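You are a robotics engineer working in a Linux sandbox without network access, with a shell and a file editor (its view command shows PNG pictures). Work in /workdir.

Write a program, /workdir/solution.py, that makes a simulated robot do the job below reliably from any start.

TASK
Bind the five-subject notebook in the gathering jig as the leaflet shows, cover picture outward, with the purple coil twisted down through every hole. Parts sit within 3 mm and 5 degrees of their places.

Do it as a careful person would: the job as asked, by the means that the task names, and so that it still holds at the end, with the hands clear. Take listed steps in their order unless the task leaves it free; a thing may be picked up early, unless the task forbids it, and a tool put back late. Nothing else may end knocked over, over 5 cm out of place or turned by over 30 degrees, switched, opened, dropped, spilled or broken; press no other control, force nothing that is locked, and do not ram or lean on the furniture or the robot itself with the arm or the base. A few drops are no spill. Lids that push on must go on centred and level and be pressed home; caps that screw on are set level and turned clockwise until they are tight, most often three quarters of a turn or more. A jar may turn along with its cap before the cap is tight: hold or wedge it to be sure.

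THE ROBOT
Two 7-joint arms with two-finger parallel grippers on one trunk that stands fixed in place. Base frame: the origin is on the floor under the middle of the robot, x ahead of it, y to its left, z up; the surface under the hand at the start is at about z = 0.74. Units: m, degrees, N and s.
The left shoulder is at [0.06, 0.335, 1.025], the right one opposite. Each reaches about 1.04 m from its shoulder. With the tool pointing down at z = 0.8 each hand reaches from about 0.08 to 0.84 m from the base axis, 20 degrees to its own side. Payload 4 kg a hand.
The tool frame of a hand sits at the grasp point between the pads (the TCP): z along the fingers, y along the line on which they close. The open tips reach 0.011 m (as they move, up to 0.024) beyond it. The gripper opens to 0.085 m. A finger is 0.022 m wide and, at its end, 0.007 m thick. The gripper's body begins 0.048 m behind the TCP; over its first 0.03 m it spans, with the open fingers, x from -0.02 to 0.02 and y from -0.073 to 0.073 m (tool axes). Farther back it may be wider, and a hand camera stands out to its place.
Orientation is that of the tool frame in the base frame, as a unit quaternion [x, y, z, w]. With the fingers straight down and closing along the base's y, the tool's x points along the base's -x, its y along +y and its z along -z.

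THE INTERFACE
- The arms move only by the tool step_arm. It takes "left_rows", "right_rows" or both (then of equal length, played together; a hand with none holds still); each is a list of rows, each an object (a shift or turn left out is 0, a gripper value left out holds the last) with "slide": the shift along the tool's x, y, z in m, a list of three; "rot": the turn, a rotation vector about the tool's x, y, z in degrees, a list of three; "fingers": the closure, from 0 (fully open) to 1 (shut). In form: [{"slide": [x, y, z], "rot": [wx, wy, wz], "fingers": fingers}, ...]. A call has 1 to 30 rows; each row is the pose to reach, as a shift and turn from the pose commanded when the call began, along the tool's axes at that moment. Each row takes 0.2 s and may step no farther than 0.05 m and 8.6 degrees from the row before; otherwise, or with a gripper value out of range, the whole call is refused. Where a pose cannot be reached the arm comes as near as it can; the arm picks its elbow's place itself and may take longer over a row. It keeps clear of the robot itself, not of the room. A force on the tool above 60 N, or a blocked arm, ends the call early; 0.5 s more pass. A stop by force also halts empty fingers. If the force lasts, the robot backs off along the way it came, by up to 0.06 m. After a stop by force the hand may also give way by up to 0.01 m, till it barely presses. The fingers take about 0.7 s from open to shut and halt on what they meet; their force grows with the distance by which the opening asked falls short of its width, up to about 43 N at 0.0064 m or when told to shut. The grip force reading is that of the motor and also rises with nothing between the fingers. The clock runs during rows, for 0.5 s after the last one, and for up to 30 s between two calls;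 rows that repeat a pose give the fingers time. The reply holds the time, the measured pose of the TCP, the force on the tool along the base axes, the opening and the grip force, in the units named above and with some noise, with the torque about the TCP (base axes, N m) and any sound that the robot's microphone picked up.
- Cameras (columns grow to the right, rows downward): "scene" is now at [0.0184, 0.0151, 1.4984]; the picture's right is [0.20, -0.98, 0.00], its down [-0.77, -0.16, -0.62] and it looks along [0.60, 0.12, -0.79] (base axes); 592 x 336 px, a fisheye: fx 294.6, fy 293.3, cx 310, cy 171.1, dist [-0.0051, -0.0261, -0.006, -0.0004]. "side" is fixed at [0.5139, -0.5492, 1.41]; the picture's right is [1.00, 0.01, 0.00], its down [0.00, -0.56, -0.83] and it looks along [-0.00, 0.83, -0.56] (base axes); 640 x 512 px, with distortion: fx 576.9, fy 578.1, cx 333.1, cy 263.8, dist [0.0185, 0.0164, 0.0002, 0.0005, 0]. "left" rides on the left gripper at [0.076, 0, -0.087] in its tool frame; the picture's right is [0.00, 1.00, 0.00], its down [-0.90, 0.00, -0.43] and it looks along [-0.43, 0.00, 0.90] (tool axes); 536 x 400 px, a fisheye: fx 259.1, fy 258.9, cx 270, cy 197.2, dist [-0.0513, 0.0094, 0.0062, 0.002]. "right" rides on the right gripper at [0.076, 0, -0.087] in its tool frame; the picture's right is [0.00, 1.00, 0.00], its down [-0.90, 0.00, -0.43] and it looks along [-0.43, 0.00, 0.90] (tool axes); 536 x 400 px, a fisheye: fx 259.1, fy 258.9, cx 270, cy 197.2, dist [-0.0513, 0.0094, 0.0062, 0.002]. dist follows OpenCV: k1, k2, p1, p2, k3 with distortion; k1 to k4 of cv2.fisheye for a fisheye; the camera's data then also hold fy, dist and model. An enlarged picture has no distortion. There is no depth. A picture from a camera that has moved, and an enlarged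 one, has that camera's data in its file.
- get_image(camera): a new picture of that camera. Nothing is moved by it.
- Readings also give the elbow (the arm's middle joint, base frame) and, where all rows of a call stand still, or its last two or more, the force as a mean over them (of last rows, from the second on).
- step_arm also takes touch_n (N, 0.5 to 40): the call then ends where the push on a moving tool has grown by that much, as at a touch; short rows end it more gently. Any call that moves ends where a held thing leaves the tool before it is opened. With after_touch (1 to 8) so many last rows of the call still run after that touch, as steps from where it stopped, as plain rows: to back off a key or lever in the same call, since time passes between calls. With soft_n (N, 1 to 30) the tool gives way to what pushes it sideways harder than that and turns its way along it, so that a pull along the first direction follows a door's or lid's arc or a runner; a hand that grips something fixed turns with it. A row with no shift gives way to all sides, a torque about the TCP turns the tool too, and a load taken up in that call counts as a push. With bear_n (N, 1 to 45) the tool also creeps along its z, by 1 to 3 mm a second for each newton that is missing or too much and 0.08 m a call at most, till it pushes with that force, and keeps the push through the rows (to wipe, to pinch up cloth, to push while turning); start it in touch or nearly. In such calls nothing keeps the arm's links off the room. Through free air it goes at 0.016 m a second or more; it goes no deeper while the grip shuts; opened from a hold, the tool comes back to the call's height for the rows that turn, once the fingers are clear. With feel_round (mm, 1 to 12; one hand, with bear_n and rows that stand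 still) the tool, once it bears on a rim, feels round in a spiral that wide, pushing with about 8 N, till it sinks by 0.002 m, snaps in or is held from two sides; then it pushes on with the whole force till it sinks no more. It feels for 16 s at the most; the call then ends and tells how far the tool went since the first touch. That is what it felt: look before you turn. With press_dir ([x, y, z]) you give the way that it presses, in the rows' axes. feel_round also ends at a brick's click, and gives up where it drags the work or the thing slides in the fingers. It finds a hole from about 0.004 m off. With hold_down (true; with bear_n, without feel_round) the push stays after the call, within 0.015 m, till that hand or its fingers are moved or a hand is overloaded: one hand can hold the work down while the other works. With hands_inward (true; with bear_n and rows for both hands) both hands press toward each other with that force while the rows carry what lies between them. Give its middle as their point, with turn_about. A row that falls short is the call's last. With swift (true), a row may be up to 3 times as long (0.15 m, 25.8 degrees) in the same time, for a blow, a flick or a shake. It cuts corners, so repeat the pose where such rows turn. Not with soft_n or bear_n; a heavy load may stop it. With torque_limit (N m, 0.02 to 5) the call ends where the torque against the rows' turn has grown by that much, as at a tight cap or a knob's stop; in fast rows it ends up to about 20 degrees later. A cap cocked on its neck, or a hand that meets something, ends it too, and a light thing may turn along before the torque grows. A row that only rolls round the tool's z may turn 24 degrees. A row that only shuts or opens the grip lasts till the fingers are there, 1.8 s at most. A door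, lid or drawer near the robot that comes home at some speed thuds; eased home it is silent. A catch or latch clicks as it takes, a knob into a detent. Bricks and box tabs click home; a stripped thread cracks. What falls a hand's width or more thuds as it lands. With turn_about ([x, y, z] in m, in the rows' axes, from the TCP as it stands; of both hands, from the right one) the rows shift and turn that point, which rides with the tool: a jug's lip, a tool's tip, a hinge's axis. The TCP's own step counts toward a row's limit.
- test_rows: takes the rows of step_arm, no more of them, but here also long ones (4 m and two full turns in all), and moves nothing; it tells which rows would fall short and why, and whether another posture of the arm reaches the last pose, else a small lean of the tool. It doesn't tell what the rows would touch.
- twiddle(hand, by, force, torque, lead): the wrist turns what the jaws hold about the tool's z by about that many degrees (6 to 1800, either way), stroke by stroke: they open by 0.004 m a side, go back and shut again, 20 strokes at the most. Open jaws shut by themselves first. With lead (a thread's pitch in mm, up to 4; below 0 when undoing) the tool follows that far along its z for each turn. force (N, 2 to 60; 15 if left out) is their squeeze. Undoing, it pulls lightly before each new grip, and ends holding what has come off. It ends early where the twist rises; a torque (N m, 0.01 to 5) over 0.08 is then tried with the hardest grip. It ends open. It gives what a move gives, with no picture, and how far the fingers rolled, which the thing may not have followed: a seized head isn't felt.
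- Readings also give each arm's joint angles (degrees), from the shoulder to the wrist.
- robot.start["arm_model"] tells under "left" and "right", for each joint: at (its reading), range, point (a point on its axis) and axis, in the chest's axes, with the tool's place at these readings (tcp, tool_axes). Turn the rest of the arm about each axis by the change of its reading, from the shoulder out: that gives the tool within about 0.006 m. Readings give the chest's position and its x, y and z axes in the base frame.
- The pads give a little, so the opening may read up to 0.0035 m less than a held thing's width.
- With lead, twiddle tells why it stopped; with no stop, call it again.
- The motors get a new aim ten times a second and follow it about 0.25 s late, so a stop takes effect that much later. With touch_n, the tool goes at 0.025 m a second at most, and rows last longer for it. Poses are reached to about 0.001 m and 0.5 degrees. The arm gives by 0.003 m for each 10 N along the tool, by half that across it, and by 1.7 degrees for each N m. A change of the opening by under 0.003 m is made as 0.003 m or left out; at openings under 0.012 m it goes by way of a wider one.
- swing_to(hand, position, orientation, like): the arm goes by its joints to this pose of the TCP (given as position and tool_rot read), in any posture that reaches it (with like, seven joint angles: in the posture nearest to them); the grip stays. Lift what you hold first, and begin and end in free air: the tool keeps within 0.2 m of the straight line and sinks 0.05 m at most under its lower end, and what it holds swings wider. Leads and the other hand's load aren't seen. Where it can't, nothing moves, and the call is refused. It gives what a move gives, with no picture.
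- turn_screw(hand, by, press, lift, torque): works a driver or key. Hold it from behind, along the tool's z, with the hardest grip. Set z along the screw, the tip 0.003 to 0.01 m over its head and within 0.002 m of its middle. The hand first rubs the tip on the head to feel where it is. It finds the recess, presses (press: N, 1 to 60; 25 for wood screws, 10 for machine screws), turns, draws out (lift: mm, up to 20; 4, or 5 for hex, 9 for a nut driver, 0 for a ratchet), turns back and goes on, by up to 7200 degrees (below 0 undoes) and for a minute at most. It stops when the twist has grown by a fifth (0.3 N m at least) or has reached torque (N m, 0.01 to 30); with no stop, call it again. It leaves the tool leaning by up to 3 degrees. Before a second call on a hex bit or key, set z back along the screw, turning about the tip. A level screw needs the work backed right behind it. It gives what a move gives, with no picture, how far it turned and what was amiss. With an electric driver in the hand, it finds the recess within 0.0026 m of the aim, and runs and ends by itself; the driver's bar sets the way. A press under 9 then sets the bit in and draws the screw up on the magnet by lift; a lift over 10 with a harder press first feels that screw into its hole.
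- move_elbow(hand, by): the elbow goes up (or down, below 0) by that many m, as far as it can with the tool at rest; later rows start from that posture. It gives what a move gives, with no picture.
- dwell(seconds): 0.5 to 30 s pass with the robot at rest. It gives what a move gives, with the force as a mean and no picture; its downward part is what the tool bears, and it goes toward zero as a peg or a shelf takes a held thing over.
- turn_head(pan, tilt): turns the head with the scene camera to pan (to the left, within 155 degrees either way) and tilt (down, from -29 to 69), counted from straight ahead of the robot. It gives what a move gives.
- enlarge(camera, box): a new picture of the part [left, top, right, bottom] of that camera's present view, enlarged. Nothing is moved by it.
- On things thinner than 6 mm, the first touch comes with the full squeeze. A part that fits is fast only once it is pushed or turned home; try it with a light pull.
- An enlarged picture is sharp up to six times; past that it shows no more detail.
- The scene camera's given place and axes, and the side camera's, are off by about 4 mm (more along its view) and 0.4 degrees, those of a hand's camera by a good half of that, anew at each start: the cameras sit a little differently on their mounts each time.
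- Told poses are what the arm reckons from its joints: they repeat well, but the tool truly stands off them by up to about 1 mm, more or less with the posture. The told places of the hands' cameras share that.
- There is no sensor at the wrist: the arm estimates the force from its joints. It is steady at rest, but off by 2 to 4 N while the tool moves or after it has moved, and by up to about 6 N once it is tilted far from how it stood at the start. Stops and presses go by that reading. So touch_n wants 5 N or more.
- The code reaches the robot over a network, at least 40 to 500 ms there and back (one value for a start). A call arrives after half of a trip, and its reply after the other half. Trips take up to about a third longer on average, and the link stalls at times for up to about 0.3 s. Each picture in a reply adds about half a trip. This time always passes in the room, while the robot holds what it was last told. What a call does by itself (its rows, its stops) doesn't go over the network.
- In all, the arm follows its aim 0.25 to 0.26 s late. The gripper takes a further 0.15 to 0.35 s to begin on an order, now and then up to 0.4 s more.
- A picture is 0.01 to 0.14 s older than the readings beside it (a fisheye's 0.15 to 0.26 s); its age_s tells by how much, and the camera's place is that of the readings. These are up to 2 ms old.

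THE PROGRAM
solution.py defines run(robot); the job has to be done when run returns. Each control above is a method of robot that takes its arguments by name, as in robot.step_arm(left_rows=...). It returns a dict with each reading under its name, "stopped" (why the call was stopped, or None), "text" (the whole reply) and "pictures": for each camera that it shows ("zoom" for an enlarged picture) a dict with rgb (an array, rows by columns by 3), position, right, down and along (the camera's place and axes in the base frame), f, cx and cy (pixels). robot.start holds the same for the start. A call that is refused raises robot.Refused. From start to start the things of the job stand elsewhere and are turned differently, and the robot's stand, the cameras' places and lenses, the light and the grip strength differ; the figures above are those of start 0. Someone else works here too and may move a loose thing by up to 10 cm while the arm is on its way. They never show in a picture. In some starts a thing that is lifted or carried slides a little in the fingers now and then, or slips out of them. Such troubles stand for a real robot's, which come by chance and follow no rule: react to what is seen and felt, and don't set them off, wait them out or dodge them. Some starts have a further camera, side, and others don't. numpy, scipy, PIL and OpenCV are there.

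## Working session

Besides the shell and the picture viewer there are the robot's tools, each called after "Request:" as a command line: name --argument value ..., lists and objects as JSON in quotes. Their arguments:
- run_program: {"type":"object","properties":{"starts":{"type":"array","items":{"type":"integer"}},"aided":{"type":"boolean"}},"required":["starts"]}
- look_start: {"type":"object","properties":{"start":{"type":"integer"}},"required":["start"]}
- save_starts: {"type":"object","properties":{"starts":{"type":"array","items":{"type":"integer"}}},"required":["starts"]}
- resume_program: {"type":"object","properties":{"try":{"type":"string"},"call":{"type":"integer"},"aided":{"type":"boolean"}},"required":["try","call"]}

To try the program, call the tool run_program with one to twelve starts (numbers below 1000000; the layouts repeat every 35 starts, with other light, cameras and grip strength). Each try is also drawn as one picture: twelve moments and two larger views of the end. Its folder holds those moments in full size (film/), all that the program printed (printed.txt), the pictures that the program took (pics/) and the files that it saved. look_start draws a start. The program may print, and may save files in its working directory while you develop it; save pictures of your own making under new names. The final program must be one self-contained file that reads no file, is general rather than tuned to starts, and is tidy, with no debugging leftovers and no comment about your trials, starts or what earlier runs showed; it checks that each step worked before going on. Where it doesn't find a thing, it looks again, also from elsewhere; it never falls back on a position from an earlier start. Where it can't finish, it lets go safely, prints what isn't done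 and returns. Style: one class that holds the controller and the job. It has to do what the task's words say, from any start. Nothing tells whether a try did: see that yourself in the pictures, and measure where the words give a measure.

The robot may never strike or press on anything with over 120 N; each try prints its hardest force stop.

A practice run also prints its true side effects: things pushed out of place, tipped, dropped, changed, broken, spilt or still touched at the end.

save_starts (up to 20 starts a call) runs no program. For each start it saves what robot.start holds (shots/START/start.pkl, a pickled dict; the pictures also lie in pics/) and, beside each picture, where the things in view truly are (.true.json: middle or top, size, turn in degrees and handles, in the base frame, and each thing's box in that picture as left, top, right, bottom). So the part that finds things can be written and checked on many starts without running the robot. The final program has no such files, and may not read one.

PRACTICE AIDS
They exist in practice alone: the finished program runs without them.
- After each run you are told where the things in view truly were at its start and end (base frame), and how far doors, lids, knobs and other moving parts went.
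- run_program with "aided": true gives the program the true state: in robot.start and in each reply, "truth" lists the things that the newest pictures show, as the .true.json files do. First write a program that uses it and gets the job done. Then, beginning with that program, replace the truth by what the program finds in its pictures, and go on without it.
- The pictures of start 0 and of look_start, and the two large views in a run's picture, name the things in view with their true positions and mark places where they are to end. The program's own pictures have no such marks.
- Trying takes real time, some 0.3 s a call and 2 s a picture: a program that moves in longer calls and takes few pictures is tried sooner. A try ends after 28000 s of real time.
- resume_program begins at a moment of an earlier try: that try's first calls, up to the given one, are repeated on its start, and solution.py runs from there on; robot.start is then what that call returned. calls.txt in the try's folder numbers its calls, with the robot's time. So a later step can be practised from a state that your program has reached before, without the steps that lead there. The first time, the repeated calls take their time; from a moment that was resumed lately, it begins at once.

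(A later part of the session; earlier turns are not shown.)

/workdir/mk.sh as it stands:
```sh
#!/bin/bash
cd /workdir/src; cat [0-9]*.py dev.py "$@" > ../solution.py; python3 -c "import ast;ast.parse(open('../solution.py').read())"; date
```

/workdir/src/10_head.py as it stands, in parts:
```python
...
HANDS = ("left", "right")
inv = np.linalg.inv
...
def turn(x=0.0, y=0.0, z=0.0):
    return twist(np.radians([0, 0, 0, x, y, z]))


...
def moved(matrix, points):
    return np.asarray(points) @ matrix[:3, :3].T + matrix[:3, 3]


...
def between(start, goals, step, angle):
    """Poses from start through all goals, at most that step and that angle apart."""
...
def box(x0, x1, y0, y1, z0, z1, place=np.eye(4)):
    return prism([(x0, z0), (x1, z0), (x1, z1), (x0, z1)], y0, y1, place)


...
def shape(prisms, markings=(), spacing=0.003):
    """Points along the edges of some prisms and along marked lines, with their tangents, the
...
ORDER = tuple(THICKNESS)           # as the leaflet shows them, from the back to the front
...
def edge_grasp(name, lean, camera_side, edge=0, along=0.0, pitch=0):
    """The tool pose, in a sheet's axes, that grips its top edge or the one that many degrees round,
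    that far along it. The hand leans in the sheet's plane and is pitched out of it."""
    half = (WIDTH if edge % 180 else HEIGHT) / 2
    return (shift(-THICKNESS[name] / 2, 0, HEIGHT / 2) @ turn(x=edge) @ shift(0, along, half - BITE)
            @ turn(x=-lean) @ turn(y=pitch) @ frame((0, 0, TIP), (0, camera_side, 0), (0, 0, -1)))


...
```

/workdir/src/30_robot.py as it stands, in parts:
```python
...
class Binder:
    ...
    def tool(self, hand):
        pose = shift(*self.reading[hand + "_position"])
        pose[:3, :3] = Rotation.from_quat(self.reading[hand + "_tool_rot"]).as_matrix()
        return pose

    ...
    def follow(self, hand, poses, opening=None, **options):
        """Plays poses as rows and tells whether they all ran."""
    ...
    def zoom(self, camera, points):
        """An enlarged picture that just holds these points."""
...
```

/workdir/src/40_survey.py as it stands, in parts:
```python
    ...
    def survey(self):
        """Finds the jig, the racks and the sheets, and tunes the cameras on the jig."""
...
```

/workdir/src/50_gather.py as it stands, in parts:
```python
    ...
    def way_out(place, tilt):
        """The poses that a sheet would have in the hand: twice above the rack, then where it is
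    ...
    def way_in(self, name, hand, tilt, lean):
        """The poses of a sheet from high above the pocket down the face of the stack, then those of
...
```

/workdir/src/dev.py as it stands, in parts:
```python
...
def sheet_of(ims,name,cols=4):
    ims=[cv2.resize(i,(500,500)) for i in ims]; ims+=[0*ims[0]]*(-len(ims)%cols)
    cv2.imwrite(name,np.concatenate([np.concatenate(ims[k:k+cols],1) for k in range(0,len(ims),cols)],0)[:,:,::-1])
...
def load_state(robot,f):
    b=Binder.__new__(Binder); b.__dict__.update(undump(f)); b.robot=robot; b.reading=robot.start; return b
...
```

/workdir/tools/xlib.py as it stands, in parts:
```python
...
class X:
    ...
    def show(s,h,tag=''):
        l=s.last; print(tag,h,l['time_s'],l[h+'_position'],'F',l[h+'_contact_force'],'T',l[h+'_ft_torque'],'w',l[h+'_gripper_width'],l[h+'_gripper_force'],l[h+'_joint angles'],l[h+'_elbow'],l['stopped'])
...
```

Request:
run_program --starts '[22,25,57,60,92,95]' --aided true

```text
start 22: the program ran to its end; ended at 438 s after 241 calls; force stops 0; side effects: none; picture: runs/051_start22/film.png
truly, at the start (base frame, m): back board middle [0.589, -0.086, 0.829], turned -89.0 degrees; punched section middle [0.791, 0.355, 0.829], turned -91.0 degrees; punched section middle [0.712, -0.085, 0.829], turned -89.0 degrees; punched section middle [0.667, 0.356, 0.829], turned -91.0 degrees; punched section middle [0.526, -0.087, 0.829], turned -89.0 degrees; punched section middle [0.65, -0.085, 0.829], turned -89.0 degrees; front cover middle [0.729, 0.356, 0.829], turned -91.0 degrees; short binding coil middle [0.591, 0.357, 0.837], turned -91.0 degrees; sample board middle [0.563, -0.228, 0.755], turned -90.0 degrees; collating rack middle [0.61, -0.086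, 0.77], turned -89.0 degrees; sample board middle [0.563, -0.31, 0.755], turned -90.0 degrees; drying rack middle [0.641, -0.31, 0.747], turned -90.0 degrees
truly, at the end (base frame, m): back board middle [0.67, 0.141, 0.843], turned -90.0 degrees; punched section middle [0.668, 0.139, 0.843], turned -90.0 degrees; punched section middle [0.665, 0.14, 0.844], turned -90.0 degrees; punched section middle [0.663, 0.142, 0.844], turned -90.0 degrees; punched section middle [0.661, 0.148, 0.845], turned -90.0 degrees; punched section middle [0.658, 0.141, 0.845], turned -90.0 degrees; front cover middle [0.656, 0.14, 0.845], turned -90.0 degrees; short binding coil middle [0.561, 0.356, 0.837], turned -89.0 degrees; sample board middle [0.563, -0.31, 0.755], turned -90.0 degrees; sample board middle [0.563, -0.392, 0.755], turned -91.0 degrees
DRAWN 0.0197 [-19.65  -0.9    0.19]
DRAWN 0.0373 [-17.64  -1.71   0.11]
DRAWN 0.0569 [-19.65  -1.89   0.53]
DRAWN 0.0272 [29.77 -1.76  0.27]
RACKS [array([-28.42,  -3.9 ,   1.27]), array([ 3.41, -4.77,  0.14])] 431.0
COIL [ 2.98  0.84 -0.09  0.05 -2.32 11.86]

start 25: the program ran to its end; ended at 447 s after 242 calls; force stops 0; side effects: none; picture: runs/051_start25/film.png
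truly, at the start (base frame, m): back board middle [0.598, -0.079, 0.829], turned -105.0 degrees; punched section middle [0.802, 0.336, 0.829], turned -95.0 degrees; punched section middle [0.717, -0.111, 0.829], turned -105.0 degrees; punched section middle [0.678, 0.346, 0.829], turned -95.0 degrees; punched section middle [0.538, -0.063, 0.829], turned -105.0 degrees; punched section middle [0.657, -0.095, 0.829], turned -105.0 degrees; front cover middle [0.741, 0.341, 0.829], turned -95.0 degrees; short binding coil middle [0.603, 0.352, 0.837], turned -95.0 degrees; back cover middle [0.533, -0.52, 0.774], turned 180.0 degrees; cover rest middle [0.533, -0.52, 0.747], turned -90.0 degrees; sample board middle [0.563, -0.648, 0.755], turned -90.0 degrees; sample board middle [0.563, -0.392, 0.755], turned -91.0 degrees
truly, at the end (base frame, m): back board middle [0.67, 0.141, 0.843], turned -90.0 degrees; punched section middle [0.668, 0.14, 0.843], turned -90.0 degrees; punched section middle [0.665, 0.14, 0.844], turned -90.0 degrees; punched section middle [0.663, 0.141, 0.844], turned -90.0 degrees; punched section middle [0.661, 0.141, 0.845], turned -90.0 degrees; punched section middle [0.658, 0.145, 0.845], turned -90.0 degrees; front cover middle [0.656, 0.14, 0.845], turned -90.0 degrees; short binding coil middle [0.585, 0.353, 0.837], turned -95.0 degrees; sample board middle [0.563, -0.31, 0.755], turned -90.0 degrees; sample board middle [0.563, -0.392, 0.755], turned -91.0 degrees
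DRAWN 0.0206 [-20.61  -1.56  -0.27]
DRAWN 0.0432 [-22.61  -2.17  -0.16]
DRAWN 0.0665 [-23.3  -3.7  -0.4]
DRAWN 0.0259 [40.65 -1.21 -0.26]
RACKS [array([-21.75,  -8.74,  -1.06]), array([-3.01, -6.53, -0.2 ])] 441.2
COIL [  2.62  -0.6    0.17   0.62  -2.77 -11.02]

start 57: the program ran to its end; ended at 566 s after 246 calls; force stops 0; side effects: none; picture: runs/051_start57/film.png
truly, at the start (base frame, m): back board middle [0.589, -0.086, 0.829], turned -89.0 degrees; punched section middle [0.791, 0.355, 0.829], turned -91.0 degrees; punched section middle [0.712, -0.085, 0.829], turned -89.0 degrees; punched section middle [0.667, 0.356, 0.829], turned -91.0 degrees; punched section middle [0.526, -0.087, 0.829], turned -89.0 degrees; punched section middle [0.65, -0.085, 0.829], turned -89.0 degrees; front cover middle [0.729, 0.356, 0.829], turned -91.0 degrees; short binding coil middle [0.591, 0.357, 0.837], turned -91.0 degrees; sample board middle [0.563, -0.228, 0.755], turned -90.0 degrees; sample board middle [0.563, -0.31, 0.755], turned -90.0 degrees; collating rack middle [0.61, -0.086, 0.77], turned -89.0 degrees; drying rack middle [0.641, -0.31, 0.747], turned -90.0 degrees; sample board middle [0.563, -0.392, 0.755], turned -91.0 degrees; sample board middle [0.719, -0.228, 0.755], turned -91.0 degrees; sample board middle [0.719, -0.31, 0.755], turned -89.0 degrees; collating rack middle [0.688, 0.356, 0.78], turned -91.0 degrees
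truly, at the end (base frame, m): back board middle [0.669, 0.141, 0.843], turned -90.0 degrees; punched section middle [0.666, 0.143, 0.844], turned -90.0 degrees; punched section middle [0.664, 0.141, 0.844], turned -90.0 degrees; punched section middle [0.662, 0.142, 0.844], turned -90.0 degrees; punched section middle [0.481, -0.085, 0.8], turned 144.0 degrees; punched section middle [0.627, 0.018, 0.833], turned -102.0 degrees; front cover middle [0.711, 0.356, 0.829], turned -91.0 degrees; short binding coil middle [0.572, 0.358, 0.837], turned -91.0 degrees; sample board middle [0.563, -0.31, 0.755], turned -90.0 degrees; sample board middle [0.563, -0.392, 0.755], turned -91.0 degrees
DRAWN 0.0192 [-19.18  -0.57  -0.47]
DRAWN 0.0415 [-22.29  -2.48  -0.4 ]
DRAWN 0.0611 [-19.59  -1.14  -0.09]
DRAWN 0.0211 [39.95 -0.7  -0.58]
LOST yellow
SETBACK the yellow sheet has fallen and was not found
RACKS [array([-27.52,   1.62,   0.18]), array([-3.49,  0.75,  0.13])] 562.0
COIL [ 3.92  1.5  -0.07  0.34 -2.54  0.86]

start 60: the program ran to its end; ended at 466 s after 242 calls; force stops 0; side effects: none; picture: runs/051_start60/film.png
truly, at the start (base frame, m): back board middle [0.598, -0.079, 0.829], turned -105.0 degrees; punched section middle [0.802, 0.336, 0.829], turned -95.0 degrees; punched section middle [0.717, -0.111, 0.829], turned -105.0 degrees; punched section middle [0.678, 0.346, 0.829], turned -95.0 degrees; punched section middle [0.538, -0.062, 0.829], turned -105.0 degrees; punched section middle [0.657, -0.095, 0.829], turned -105.0 degrees; front cover middle [0.74, 0.341, 0.829], turned -95.0 degrees; short binding coil middle [0.603, 0.353, 0.837], turned -95.0 degrees; sample board middle [0.563, -0.228, 0.755], turned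 -90.0 degrees; collating rack middle [0.618, -0.084, 0.77], turned -105.0 degrees; sample board middle [0.563, -0.31, 0.755], turned -90.0 degrees; drying rack middle [0.641, -0.31, 0.747], turned -90.0 degrees; sample board middle [0.563, -0.392, 0.755], turned -91.0 degrees; sample board middle [0.719, -0.228, 0.755], turned -91.0 degrees
truly, at the end (base frame, m): back board middle [0.67, 0.141, 0.843], turned -90.0 degrees; punched section middle [0.668, 0.141, 0.843], turned -90.0 degrees; punched section middle [0.666, 0.141, 0.844], turned -90.0 degrees; punched section middle [0.663, 0.14, 0.844], turned -90.0 degrees; punched section middle [0.661, 0.141, 0.845], turned -90.0 degrees; punched section middle [0.658, 0.144, 0.845], turned -90.0 degrees; front cover middle [0.656, 0.145, 0.845], turned -90.0 degrees; short binding coil middle [0.576, 0.354, 0.837], turned -94.0 degrees; sample board middle [0.563, -0.31, 0.755], turned -90.0 degrees; sample board middle [0.563, -0.392, 0.755], turned -91.0 degrees
DRAWN 0.0241 [-24.1   -1.51  -0.15]
DRAWN 0.0472 [-23.13  -2.26  -0.4 ]
DRAWN 0.0668 [-19.59  -1.75  -0.18]
DRAWN 0.0233 [43.51 -1.91 -0.01]
RACKS [array([-29.48,  -6.28,  -0.88]), array([ 0.91, -3.02, -0.16])] 459.5
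COIL [ 3.53  0.18  0.01  0.46 -2.4  -6.64]

start 92: the program ran to its end; ended at 431 s after 241 calls; force stops 0; side effects: none; picture: runs/051_start92/film.png
truly, at the start (base frame, m): back board middle [0.589, -0.086, 0.829], turned -89.0 degrees; punched section middle [0.791, 0.355, 0.829], turned -91.0 degrees; punched section middle [0.712, -0.085, 0.829], turned -89.0 degrees; punched section middle [0.667, 0.356, 0.829], turned -91.0 degrees; punched section middle [0.526, -0.087, 0.829], turned -89.0 degrees; punched section middle [0.65, -0.086, 0.829], turned -89.0 degrees; front cover middle [0.729, 0.356, 0.829], turned -91.0 degrees; short binding coil middle [0.591, 0.357, 0.837], turned -91.0 degrees; sample board middle [0.563, -0.228, 0.755], turned -90.0 degrees; sample board middle [0.563, -0.31, 0.755], turned -90.0 degrees; collating rack middle [0.61, -0.086, 0.77], turned -89.0 degrees; collating rack middle [0.688, 0.356, 0.78], turned -91.0 degrees; sample board middle [0.563, -0.392, 0.755], turned -91.0 degrees; drying rack middle [0.641, -0.31, 0.747], turned -90.0 degrees; sample board middle [0.719, -0.228, 0.755], turned -91.0 degrees
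truly, at the end (base frame, m): back board middle [0.67, 0.141, 0.843], turned -90.0 degrees; punched section middle [0.668, 0.141, 0.843], turned -90.0 degrees; punched section middle [0.665, 0.141, 0.844], turned -90.0 degrees; punched section middle [0.663, 0.142, 0.844], turned -90.0 degrees; punched section middle [0.661, 0.141, 0.845], turned -90.0 degrees; punched section middle [0.658, 0.147, 0.845], turned -90.0 degrees; front cover middle [0.656, 0.14, 0.845], turned -90.0 degrees; short binding coil middle [0.571, 0.357, 0.837], turned -91.0 degrees; sample board middle [0.563, -0.31, 0.755], turned -90.0 degrees; sample board middle [0.563, -0.392, 0.755], turned -91.0 degrees
DRAWN 0.0204 [-20.36  -1.49  -0.06]
DRAWN 0.0413 [-20.95  -2.45  -0.39]
DRAWN 0.0607 [-19.34  -1.35  -0.3 ]
DRAWN 0.0284 [32.3  -0.78 -0.65]
RACKS [array([-30.23,   1.94,  -0.41]), array([-10.91,   3.53,   0.03])] 425.8
COIL [ 1.55 -0.81  0.16 -0.03 -2.97  6.62]

start 95: the program ran to its end; ended at 796 s after 325 calls; force stops 0; side effects: none; picture: runs/051_start95/film.png
truly, at the start (base frame, m): back board middle [0.598, -0.079, 0.829], turned -105.0 degrees; punched section middle [0.802, 0.336, 0.829], turned -95.0 degrees; punched section middle [0.717, -0.111, 0.829], turned -105.0 degrees; punched section middle [0.678, 0.346, 0.829], turned -95.0 degrees; punched section middle [0.538, -0.063, 0.829], turned -105.0 degrees; punched section middle [0.657, -0.095, 0.829], turned -105.0 degrees; front cover middle [0.741, 0.341, 0.829], turned -95.0 degrees; short binding coil middle [0.603, 0.352, 0.837], turned -95.0 degrees; sample board middle [0.563, -0.228, 0.755], turned -90.0 degrees; collating rack middle [0.618, -0.084, 0.77], turned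 -105.0 degrees; sample board middle [0.563, -0.31, 0.755], turned -90.0 degrees; drying rack middle [0.641, -0.31, 0.747], turned -90.0 degrees; sample board middle [0.563, -0.392, 0.755], turned -91.0 degrees; sample board middle [0.719, -0.228, 0.755], turned -91.0 degrees
truly, at the end (base frame, m): back board middle [0.67, 0.14, 0.843], turned -90.0 degrees; punched section middle [0.668, 0.141, 0.843], turned -90.0 degrees; punched section middle [0.666, 0.14, 0.844], turned -90.0 degrees; punched section middle [0.663, 0.14, 0.844], turned -90.0 degrees; punched section middle [0.661, 0.142, 0.845], turned -90.0 degrees; punched section middle [0.658, 0.142, 0.845], turned -90.0 degrees; front cover middle [0.712, 0.33, 0.805], turned -93.0 degrees; short binding coil middle [0.568, 0.356, 0.837], turned -93.0 degrees; sample board middle [0.563, -0.31, 0.755], turned -90.0 degrees; sample board middle [0.563, -0.392, 0.755], turned -91.0 degrees
DRAWN 0.0175 [-17.53  -0.7    0.23]
DRAWN 0.0333 [-15.78  -0.68   0.72]
DRAWN 0.0483 [-14.94  -0.83   0.5 ]
DRAWN 0.0633 [-15.06   0.2    0.83]
DRAWN 0.0239 [39.42 -1.8   0.59]
LOST blue
REFUSED swing right [-32.  30. -30.  84. -52.  45. -14.] [ -38.   81.  -75.  116.  -63.   44. -112.]
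REFUSED swing right [-35.  56. -53.  99. -56.  44. -64.] [ -38.   81.  -75.  116.  -63.   44. -112.]
REFUSED swing left [ -18.   -2.  -16.  115.  -64.   69. -164.] [-15.  38. -20.  63. -34.  78.  98.]
LOST cover
SETBACK the fallen cover sheet has no free edge within reach
RACKS [array([-35.5 ,  -9.3 ,   0.02]), array([  1.52, -11.62,  -0.25])] 788.1
COIL [ 1.99 -2.05  0.13 -0.24 -2.72 10.39]
```

```bash
cd /workdir; sed -n '/plan yellow/,$p' runs/051_start57/log.txt | cut -c1-250; echo; sed -n '/plan blue/,$p' runs/051_start95/log.txt | grep -v "^ find\|^   \[n\|^ stack\|^ held\|^in \|^shut" | cut -c1-250
```

```text
plan yellow left 10 1 30 [  33.   33.  -17.   73.   12.   60. -140.]
 find yellow left rack [ 0.62 -1.56 -0.07] 0.65 sheet [-0.04  0.19  0.    0.   -0.16 -0.3 ] 0.87 True
   [n041 t397]
 find yellow left rack [-0.37 -0.39 -0.02] 0.62 sheet [ 0.    0.04 -0.01  0.02 -0.1  -0.09] 0.90 True
   [n042 t400]
shut l 405.1 [0.5232, -0.0827, 0.9095] F [1.2, -1.0, 0.4] T [0.18, 0.37, 0.07] w 0.0023 j7 -131.6 
LOST yellow
lost l 409.8 [0.5816, 0.1214, 1.096] F [0.2, 2.0, -0.7] T [-0.31, 0.01, -0.04] w 0.0 j7 -110.9 stopped in row 21 (left hand): the held thing left the tool; the commanded pose is now the measured one
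time_s: 409.8
left_position: [0.5816, 0.1214, 1.096]
left_tool_rot: [0.705, 0.682, 0.059, 0.185]
left_contact_force: [0.2, 2.0, -0.7]
left_ft_torque: [-0.31, 0.01, -0.04]
left_gripper_width: 0.0
left_gripper_force: 32.5
left_joint angles: [12.2, 19.0, -11.3, 78.9, 1.7, 60.1, -110.9]
left_elbow: [0.1
   T b(-2.1 2.1 -0.7|0 77) p(-5.2 4.1 -0.2|0 77) p(-7.2 2.1 -0.5|0 77) p(-9.1 3.1 -0.9|0 77) p(-179.7 -223.9 -75.6|234 79) p(-41.7 -120.9 -17.8|-12 78) f(41.7 217.1 -7.1|-1 78)
   [n043 t410]
 find yellow None rack [-11.06  -1.28  -2.53] 0.12 sheet [-0.03  8.03 -0.01  0.   -0.06  0.12] 0.18 False
   [n044 t417]
 marks [0.   0.01 0.01 0.01] [ 0.01  0.01 -0.   -0.  ]
 fallen [0.654 0.112 0.794] 119 0.21
   [n045 t470]
   T b(-2.1 2.1 -0.7|0 77) p(-5.2 4.1 -0.2|0 77) p(-7.2 2.1 -0.5|0 77) p(-9.1 3.1 -0.9|0 77) p(-179.7 -223.9 -75.6|234 79) p(-41.7 -120.9 -17.8|-12 78) f(41.7 217.1 -7.1|-1 78)
 marks [0.02 0.01 0.02 0.01] [0.01 0.01 0.   0.  ]
 fallen [0.668 0.128 0.796] 110 0.2
   [n046 t517]
   T b(-2.1 2.1 -0.7|0 77) p(-5.2 4.1 -0.2|0 77) p(-7.2 2.1 -0.5|0 77) p(-9.1 3.1 -0.9|0 77) p(-179.7 -223.9 -75.6|234 79) p(-41.7 -120.9 -17.8|-12 78) f(41.7 217.1 -7.1|-1 78)
 marks [0.01 0.   0.01 0.  ] [-0.   -0.    0.01  0.01]
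 fallen [0.623 0.154 0.796] 125 0.19
   [n047 t562]
   T b(-2.1 2.1 -0.7|0 77) p(-5.2 4.1 -0.2|0 77) p(-7.2 2.1 -0.5|0 77) p(-9.1 3.1 -0.9|0 77) p(-179.7 -223.9 -75.6|234 79) p(-41.7 -120.9 -17.8|-12 78) f(41.7 217.1 -7.1|-1 78)
SETBACK the yellow sheet has fallen and was not found
RACKS [array([-27.52,   1.62,   0.18]), array([-3.49,  0.75,  0.13])] 562.0
saved end 562.0
 coil None [ 3.92  1.5  -0.07  0.34 -2.54  0.86] [0.84 0.75 0.72 0.56 0.41 0.32 0.24 0.18]
   [n048 t566]
COIL [ 3.92  1.5  -0.07  0.34 -2.54  0.86]

plan blue right -45 1 15 [-12.  47. -23.  66. -31.  58.  87.]
LOST blue
lost r 387.1 [0.7129, -0.1263, 0.994] F [-0.3, -0.4, 0.2] T [0.02, -0.07, -0.12] w 0.0 j7 83.9 stopped in row 9 (right hand): the held thing left the tool; the commanded pose is now the measured one
time_s: 387.1
left_position: [0.2031, 0.3287, 1.0135]
left_tool_rot: [0.708, 0.707, 0.0, -0.001]
left_contact_force: [-1.0, 1.2, 1.1]
left_ft_torque: [-0.07, -0.22, 0.11]
left_gripper_width: 0.0419
left_gripper_force: 0.0
left_joint angles: [0.0, -21.9, -0.1, 128.9, 0.0, 73.0, -90.0]
left_elbow: [-0
   T b(-3.0 1.1 -0.8|0 77) p(-5.2 2.1 -0.2|0 77) p(98.0 -265.9 -50.0|-15 29) p(-22.3 210.1 -18.4|-4 79) f(39.8 207.1 -7.5|-4 78)
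 marks [0.01 0.38 0.01 0.38] [0.08 0.08 0.01 0.01]
 fallen [ 0.759 -0.127  0.777] 29 0.82
   T b(-3.0 1.1 -0.8|0 77) p(-5.2 2.1 -0.2|0 77) p(98.0 -265.9 -50.0|-15 29) p(-22.3 210.1 -18.4|-4 79) f(39.8 207.1 -7.5|-4 78)
 options 81
 handover left 45 -1 [[ -38.   96.  -75.  116.  -63.   44. -112.]
 [ -26.  -11.  -13.  117.  -63.   77. -165.]]
 pinch right 19.8 False [20.  0. -0.] [-0.001 -0.034  0.055] [ 0.46  0.72 -0.52] [-32.  45. -31.  84. -50.  44. -15.]
at 0.0 r 499.5 [0.7234, -0.173, 0.7993] F [0.4, 0.4, 0.6] T [-0.22, -0.11, -0.09] w 0.0198 j7 12.7 
pinched r 502.4 [0.7249, -0.174, 0.802] F [1.6, -0.1, 4.0] T [0.1, -0.21, -0.08] w 0.008 j7 14.2 
lifted r 509.9 [0.7161, -0.2394, 1.0001] F [0.5, -1.3, -0.6] T [-0.1, 0.02, -0.02] w 0.0026 j7 -14.3 
   T b(-3.0 1.1 -0.8|0 77) p(-5.2 2.1 -0.2|0 77) p(50.4 -323.9 133.5|-2 42) p(-22.3 210.1 -18.4|-4 79) f(39.8 207.1 -7.5|-4 78)
REFUSED swing right [-32.  30. -30.  84. -52.  45. -14.] [ -38.   81.  -75.  116.  -63.   44. -112.]
REFUSED swing right [-35.  56. -53.  99. -56.  44. -64.] [ -38.   81.  -75.  116.  -63.   44. -112.]
taken l 536.9 [0.3911, 0.0772, 1.1583] F [-2.1, -0.1, -0.5] T [0.0, 0.06, 0.37] w 0.0026 j7 -164.1 
giver r 536.9 [0.4354, -0.0263, 1.0912] F [0.0, -0.5, -1.0] T [0.07, 0.22, -0.5] w 0.0026 j7 -100.3 
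REFUSED swing left [ -18.   -2.  -16.  115.  -64.   69. -164.] [-15.  38. -20.  63. -34.  78.  98.]
   T b(-4.0 1.1 -1.0|0 74) p(-6.2 2.1 -0.4|0 74) p(-9.1 1.1 -0.9|0 74) p(-22.3 210.1 -18.4|-4 79) f(39.8 207.1 -7.5|-4 78)
plan pink left 0 1 15 [ -2.  40.   0.  57.   0.  83. -85.]
   T b(-3.0 1.1 -0.8|0 76) p(-5.2 2.1 -0.2|0 76) p(-7.2 1.1 -0.5|0 76) p(-10.1 1.1 -1.1|0 76) f(39.8 207.1 -7.5|-4 78)
plan yellow left 5 1 30 [  40.   33.   -0.   71.    0.   64. -114.]
   T b(-1.1 1.1 -0.5|0 80) p(-4.0 2.1 -1.0|0 80) p(-6.2 1.1 -0.4|0 80) p(-8.1 1.1 -0.7|0 80) p(-11.3 2.1 -0.2|0 79) f(39.8 207.1 -7.5|-4 78)
plan white left 45 -1 30 [ 16.  51.  -3.  55. -46.  69. 108.]
   T b(-1.1 1.1 -0.5|0 80) p(-3.0 2.1 -0.8|0 80) p(-5.2 1.1 -0.2|0 80) p(-8.1 1.1 -0.7|0 80) p(-10.3 3.1 -0.1|0 80) p(-13.2 3.1 -0.6|0 80) f(39.8 207.1 -7.5|-4 78)
plan cover left 5 1 30 [ -6.  41.  -2.  55.  -5.  74. -81.]
LOST cover
lost l 725.1 [0.6813, 0.3532, 0.999] F [-2.4, 0.8, 2.1] T [-0.08, -0.17, 0.16] w 0.0 j7 -80.5 stopped in row 9 (left hand): the held thing left the tool; the commanded pose is now the measured one
time_s: 725.1
left_position: [0.6813, 0.3532, 0.999]
left_tool_rot: [0.73, 0.679, 0.013, 0.076]
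left_contact_force: [-2.4, 0.8, 2.1]
left_ft_torque: [-0.08, -0.17, 0.16]
left_gripper_width: 0.0
left_gripper_force: 16.3
left_joint angles: [-6.3, 40.6, -2.4, 56.7, -4.4, 76.0, -80.5]
left_elbow: [0.331
   T b(-1.1 1.1 -0.5|0 80) p(-3.0 2.1 -0.8|0 80) p(-5.2 1.1 -0.2|0 80) p(-8.1 1.1 -0.7|0 80) p(-10.3 3.1 -0.1|0 80) p(-13.2 3.1 -0.6|0 80) f(46.9 191.1 -30.6|-3 20)
 marks [0.02 0.73 0.02 0.71] [ 2.18 -2.18 -2.17  2.18]
 fallen [0.712 0.33  0.806] 20 0.99
   T b(-1.1 1.1 -0.5|0 80) p(-3.0 2.1 -0.8|0 80) p(-5.2 1.1 -0.2|0 80) p(-8.1 1.1 -0.7|0 80) p(-10.3 3.1 -0.1|0 80) p(-13.2 3.1 -0.6|0 80) f(46.9 191.1 -30.6|-3 20)
 options 90
SETBACK the fallen cover sheet has no free edge within reach
RACKS [array([-35.5 ,  -9.3 ,   0.02]), array([  1.52, -11.62,  -0.25])] 788.1
saved end 788.1
 coil None [ 1.99 -2.05  0.13 -0.24 -2.72 10.39] [0.87 0.86 0.85 0.56 0.4  0.34 0.25 0.21]
COIL [ 1.99 -2.05  0.13 -0.24 -2.72 10.39]
```

View /workdir/runs/051_start57/film.png

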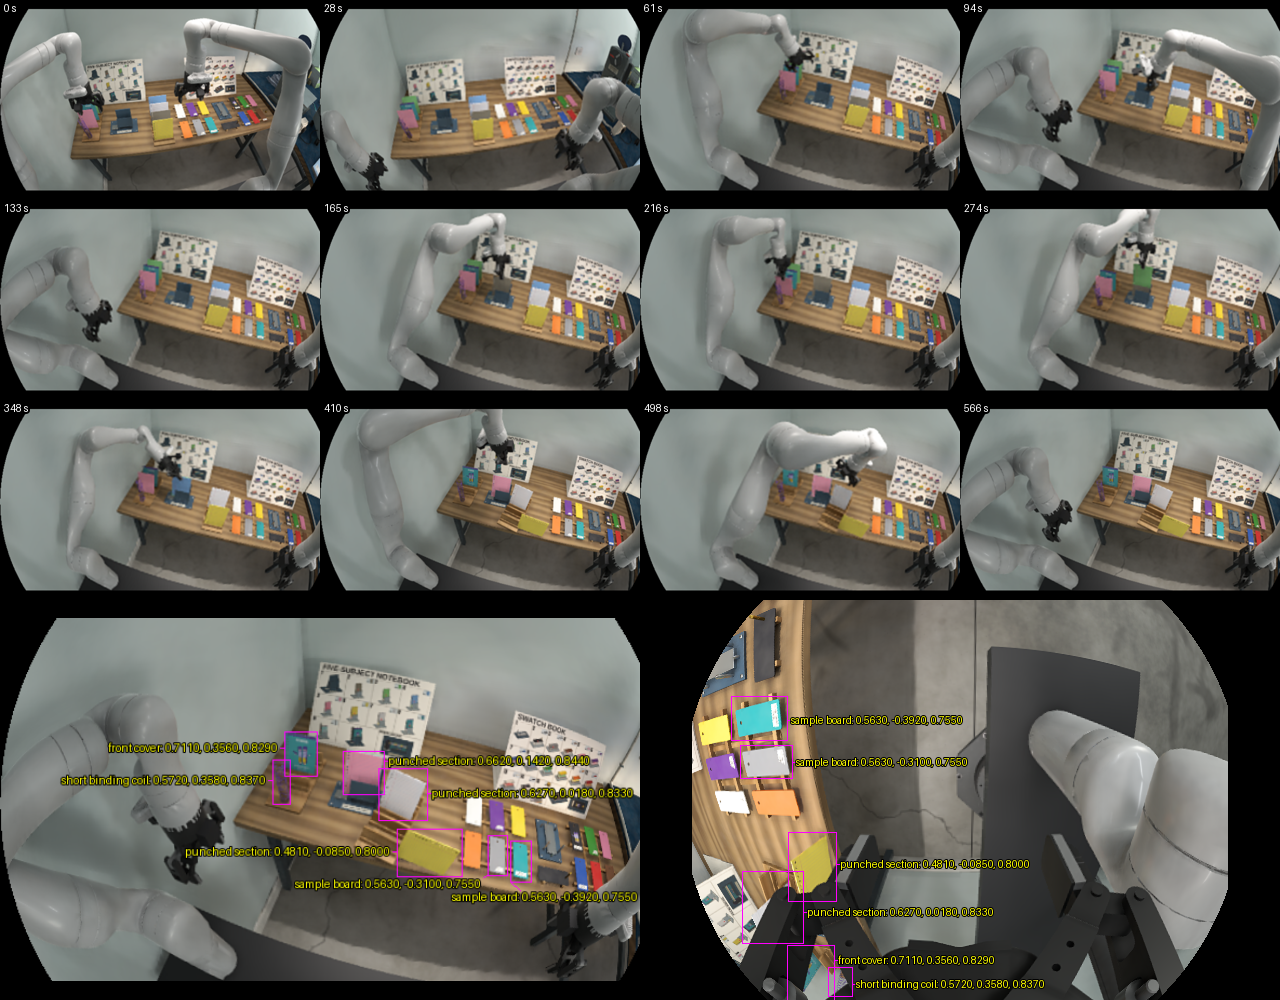

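```bash
cd /workdir; ls runs/051_start57/film; python3 - <<'EOF'
import cv2,numpy as np
ims=[cv2.imread(f'/workdir/runs/051_start57/n0{k}.jpg') for k in (42,43)]
W=max(i.shape[1] for i in ims)
cv2.imwrite('/workdir/v/a.png',np.concatenate([np.pad(i,((0,0),(0,W-i.shape[1]),(0,0))) for i in ims],0))
EOF
grep -n "" runs/051_start57/calls.txt | awk '$2>392 && $2<420' | cut -c1-100
```

```text
00_0s.png
01_28s.png
02_61s.png
03_94s.png
04_133s.png
05_165s.png
06_216s.png
07_274s.png
08_348s.png
09_410s.png
10_498s.png
11_566s.png
180:180 392.1 s get_image
181:181 392.5 s enlarge
182:182 395.5 s swing_to
183:183 397.1 s step_arm
184:184 397.4 s enlarge
185:185 397.8 s get_image
186:186 399.9 s step_arm
187:187 400.2 s enlarge
188:188 400.7 s get_image
189:189 403.5 s step_arm
190:190 405.1 s step_arm
191:191 409.8 s step_arm
192:192 410.0 s get_image
193:193 410.4 s enlarge
194:194 410.9 s get_image
195:195 412.9 s step_arm
196:196 414.1 s step_arm
197:197 417.4 s swing_to
198:198 417.7 s enlarge
```

View /workdir/v/a.png

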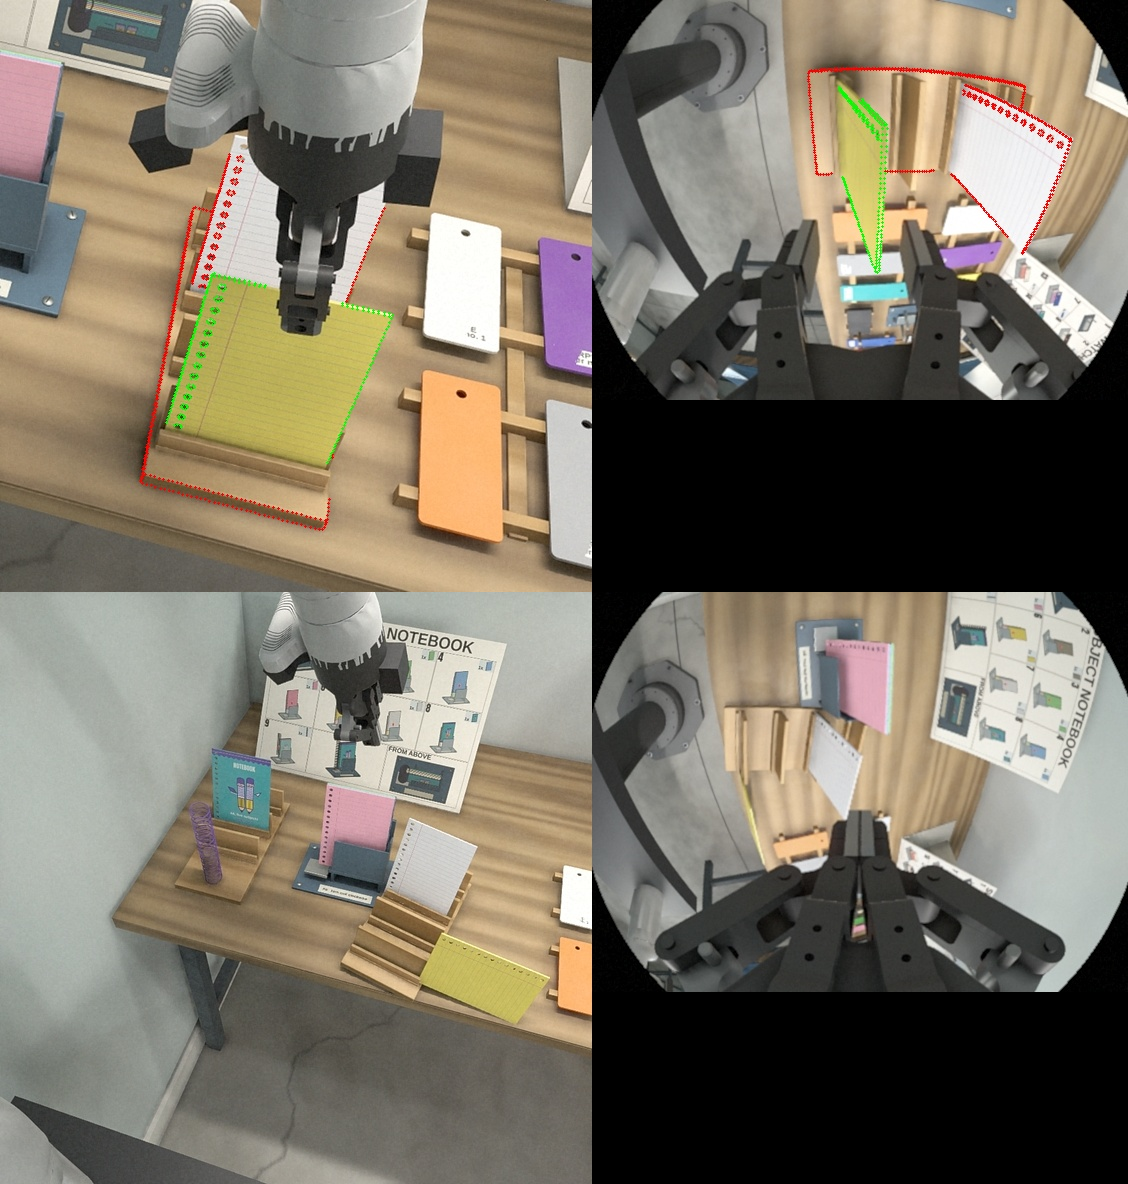

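```bash
cd /workdir; cat > src/z7.py <<'EOF'

def run(robot):
    b=load_state(robot,'/workdir/runs/051_start57/survey.pkl'); hand='left'; name='yellow'; tilt=30; lean=10
    b.aim={h:b.tool(h) for h in HANDS}; b.gathered=list(ORDER[:4])
    grasp=edge_grasp(name,lean,1); place=b.tool(hand)@inv(grasp)@turn(y=6)
    poses=[p@grasp for p in b.way_out(place,tilt)[2:]+b.way_in(name,hand,tilt,lean)[:2]]
    rows=between(poses[0],poses[1:2],0.006,7)+between(poses[1],poses[2:3],0.015,7)+between(poses[2],poses[3:],0.03,7)
    ims=[]
    def pic(k):
        show(b,hand,'ROWS %d'%k); ims.append(b.zoom('scene',moved(place,box(-.05,.2,-.1,.1,-.02,.2)))['rgb']); ims.append(b.zoom(hand,moved(place,box(-.03,.03,-.06,.06,-.01,.05)))['rgb'])
    pic(0); k=0
    for n in (2,4,7,10,13):
        b.follow(hand,rows[k:n]); k=n; pic(n)
    sheet_of(ims,'lift.png')
EOF
./mk.sh z7.py
```

```text
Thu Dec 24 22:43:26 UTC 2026
```

Request:
resume_program --try "051_start57" --call 190 --aided true

```text
start 57: the program crashed; ended at 405 s after 0 calls; force stops 0; side effects: nb yellow is still touched; picture: runs/052_start57/film.png
truly, at the start (base frame, m): back board middle [0.589, -0.086, 0.829], turned -89.0 degrees; punched section middle [0.791, 0.355, 0.829], turned -91.0 degrees; punched section middle [0.712, -0.085, 0.829], turned -89.0 degrees; punched section middle [0.667, 0.356, 0.829], turned -91.0 degrees; punched section middle [0.526, -0.087, 0.829], turned -89.0 degrees; punched section middle [0.65, -0.085, 0.829], turned -89.0 degrees; front cover middle [0.729, 0.356, 0.829], turned -91.0 degrees; short binding coil middle [0.591, 0.357, 0.837], turned -91.0 degrees; sample board middle [0.563, -0.228, 0.755], turned -90.0 degrees; sample board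 middle [0.563, -0.31, 0.755], turned -90.0 degrees; collating rack middle [0.61, -0.086, 0.77], turned -89.0 degrees; drying rack middle [0.641, -0.31, 0.747], turned -90.0 degrees; sample board middle [0.563, -0.392, 0.755], turned -91.0 degrees; sample board middle [0.719, -0.228, 0.755], turned -91.0 degrees; sample board middle [0.719, -0.31, 0.755], turned -89.0 degrees; collating rack middle [0.688, 0.356, 0.78], turned -91.0 degrees
truly, at the end (base frame, m): back board middle [0.669, 0.141, 0.843], turned -90.0 degrees; punched section middle [0.666, 0.143, 0.844], turned -90.0 degrees; punched section middle [0.664, 0.141, 0.844], turned -90.0 degrees; punched section middle [0.662, 0.142, 0.844], turned -90.0 degrees; punched section middle [0.519, -0.087, 0.83], turned -90.0 degrees; punched section middle [0.65, -0.085, 0.829], turned -89.0 degrees; front cover middle [0.711, 0.356, 0.829], turned -91.0 degrees; short binding coil middle [0.572, 0.358, 0.837], turned -91.0 degrees; collating rack middle [0.61, -0.086, 0.77], turned -89.0 degrees; sample board middle [0.563, -0.228, 0.755], turned -90.0 degrees; sample board middle [0.563, -0.31, 0.755], turned -90.0 degrees; sample board middle [0.719, -0.228, 0.755], turned -91.0 degrees; drying rack middle [0.641, -0.31, 0.747], turned -90.0 degrees; sample board middle [0.719, -0.31, 0.755], turned -89.0 degrees; sample board middle [0.563, -0.392, 0.755], turned -91.0 degrees; sample board middle [0.719, -0.392, 0.755], turned -91.0 degrees
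Traceback (most recent call last):
  File "solution.py", line 1984, in run
    b=load_state(robot,'/workdir/runs/051_start57/survey.pkl'); hand='left'; name='yellow'; tilt=30; lean=10
  File "solution.py", line 1971, in load_state
    b=Binder.__new__(Binder); b.__dict__.update(undump(f)); b.robot=robot; b.reading=robot.start; return b
                                                ~~~~~~^^^
  File "solution.py", line 1939, in undump
    return fill(pickle.load(open(name,'rb')))
                            ~~~~^^^^^^^^^^^
FileNotFoundError: [Errno 2] No such file or directory: '/workdir/runs/051_start57/survey.pkl'
```

```bash
cd /workdir; sed -i 's#051_start57/survey.pkl#051_start57/end.pkl#' src/z7.py; ./mk.sh z7.py
```

```text
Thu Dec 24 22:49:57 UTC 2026
```

Request:
resume_program --try "051_start57" --call 190

```text
start 57: the program ran to its end; ended at 417 s after 17 calls; force stops 0; side effects: nb yellow is still touched; picture: runs/053_start57/film.png
truly, at the start (base frame, m): back board middle [0.589, -0.086, 0.829], turned -89.0 degrees; punched section middle [0.791, 0.355, 0.829], turned -91.0 degrees; punched section middle [0.712, -0.085, 0.829], turned -89.0 degrees; punched section middle [0.667, 0.356, 0.829], turned -91.0 degrees; punched section middle [0.526, -0.087, 0.829], turned -89.0 degrees; punched section middle [0.65, -0.085, 0.829], turned -89.0 degrees; front cover middle [0.729, 0.356, 0.829], turned -91.0 degrees; short binding coil middle [0.591, 0.357, 0.837], turned -91.0 degrees; sample board middle [0.563, -0.228, 0.755], turned -90.0 degrees; sample board middle [0.563, -0.31, 0.755], turned -90.0 degrees; collating rack middle [0.61, -0.086, 0.77], turned -89.0 degrees; drying rack middle [0.641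, -0.31, 0.747], turned -90.0 degrees; sample board middle [0.563, -0.392, 0.755], turned -91.0 degrees; sample board middle [0.719, -0.228, 0.755], turned -91.0 degrees; sample board middle [0.719, -0.31, 0.755], turned -89.0 degrees; collating rack middle [0.688, 0.356, 0.78], turned -91.0 degrees
truly, at the end (base frame, m): back board middle [0.669, 0.141, 0.843], turned -90.0 degrees; punched section middle [0.666, 0.143, 0.844], turned -90.0 degrees; punched section middle [0.664, 0.141, 0.844], turned -90.0 degrees; punched section middle [0.662, 0.142, 0.844], turned -90.0 degrees; punched section middle [0.514, -0.061, 1.012], turned -90.0 degrees; punched section middle [0.65, -0.085, 0.829], turned -89.0 degrees; front cover middle [0.711, 0.356, 0.829], turned -91.0 degrees; short binding coil middle [0.572, 0.358, 0.837], turned -91.0 degrees; collating rack middle [0.61, -0.086, 0.77], turned -89.0 degrees; sample board middle [0.563, -0.228, 0.755], turned -90.0 degrees; sample board middle [0.563, -0.31, 0.755], turned -90.0 degrees; sample board middle [0.719, -0.228, 0.755], turned -91.0 degrees; sample board middle [0.563, -0.392, 0.755], turned -91.0 degrees
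ROWS 0 l 405.1 [0.523, -0.0828, 0.9094] F [1.2, -1.0, 0.4] T [0.18, 0.37, 0.07] w 0.0023 j7 -131.6 
ROWS 2 l 407.1 [0.519, -0.0835, 0.9178] F [1.8, -0.7, -0.9] T [-0.02, 0.34, 0.03] w 0.0023 j7 -132.5 
ROWS 4 l 409.1 [0.5148, -0.0831, 0.9273] F [2.4, 0.2, -0.5] T [-0.02, 0.42, -0.01] w 0.0023 j7 -133.6 
ROWS 7 l 411.3 [0.5085, -0.0832, 0.9694] F [0.8, -0.5, -1.0] T [0.06, 0.2, 0.05] w 0.0023 j7 -135.1 
ROWS 10 l 413.7 [0.4866, -0.0827, 1.0382] F [1.5, 1.4, -1.0] T [-0.32, 0.34, -0.11] w 0.0023 j7 -141.3 
ROWS 13 l 416.1 [0.4863, -0.0572, 1.0872] F [-0.2, 1.5, -0.7] T [-0.29, 0.12, -0.13] w 0.0023 j7 -141.5
```

```bash
cd /workdir; cp runs/053_start57/lift.png v/a.png
```

```text
(no output)
```

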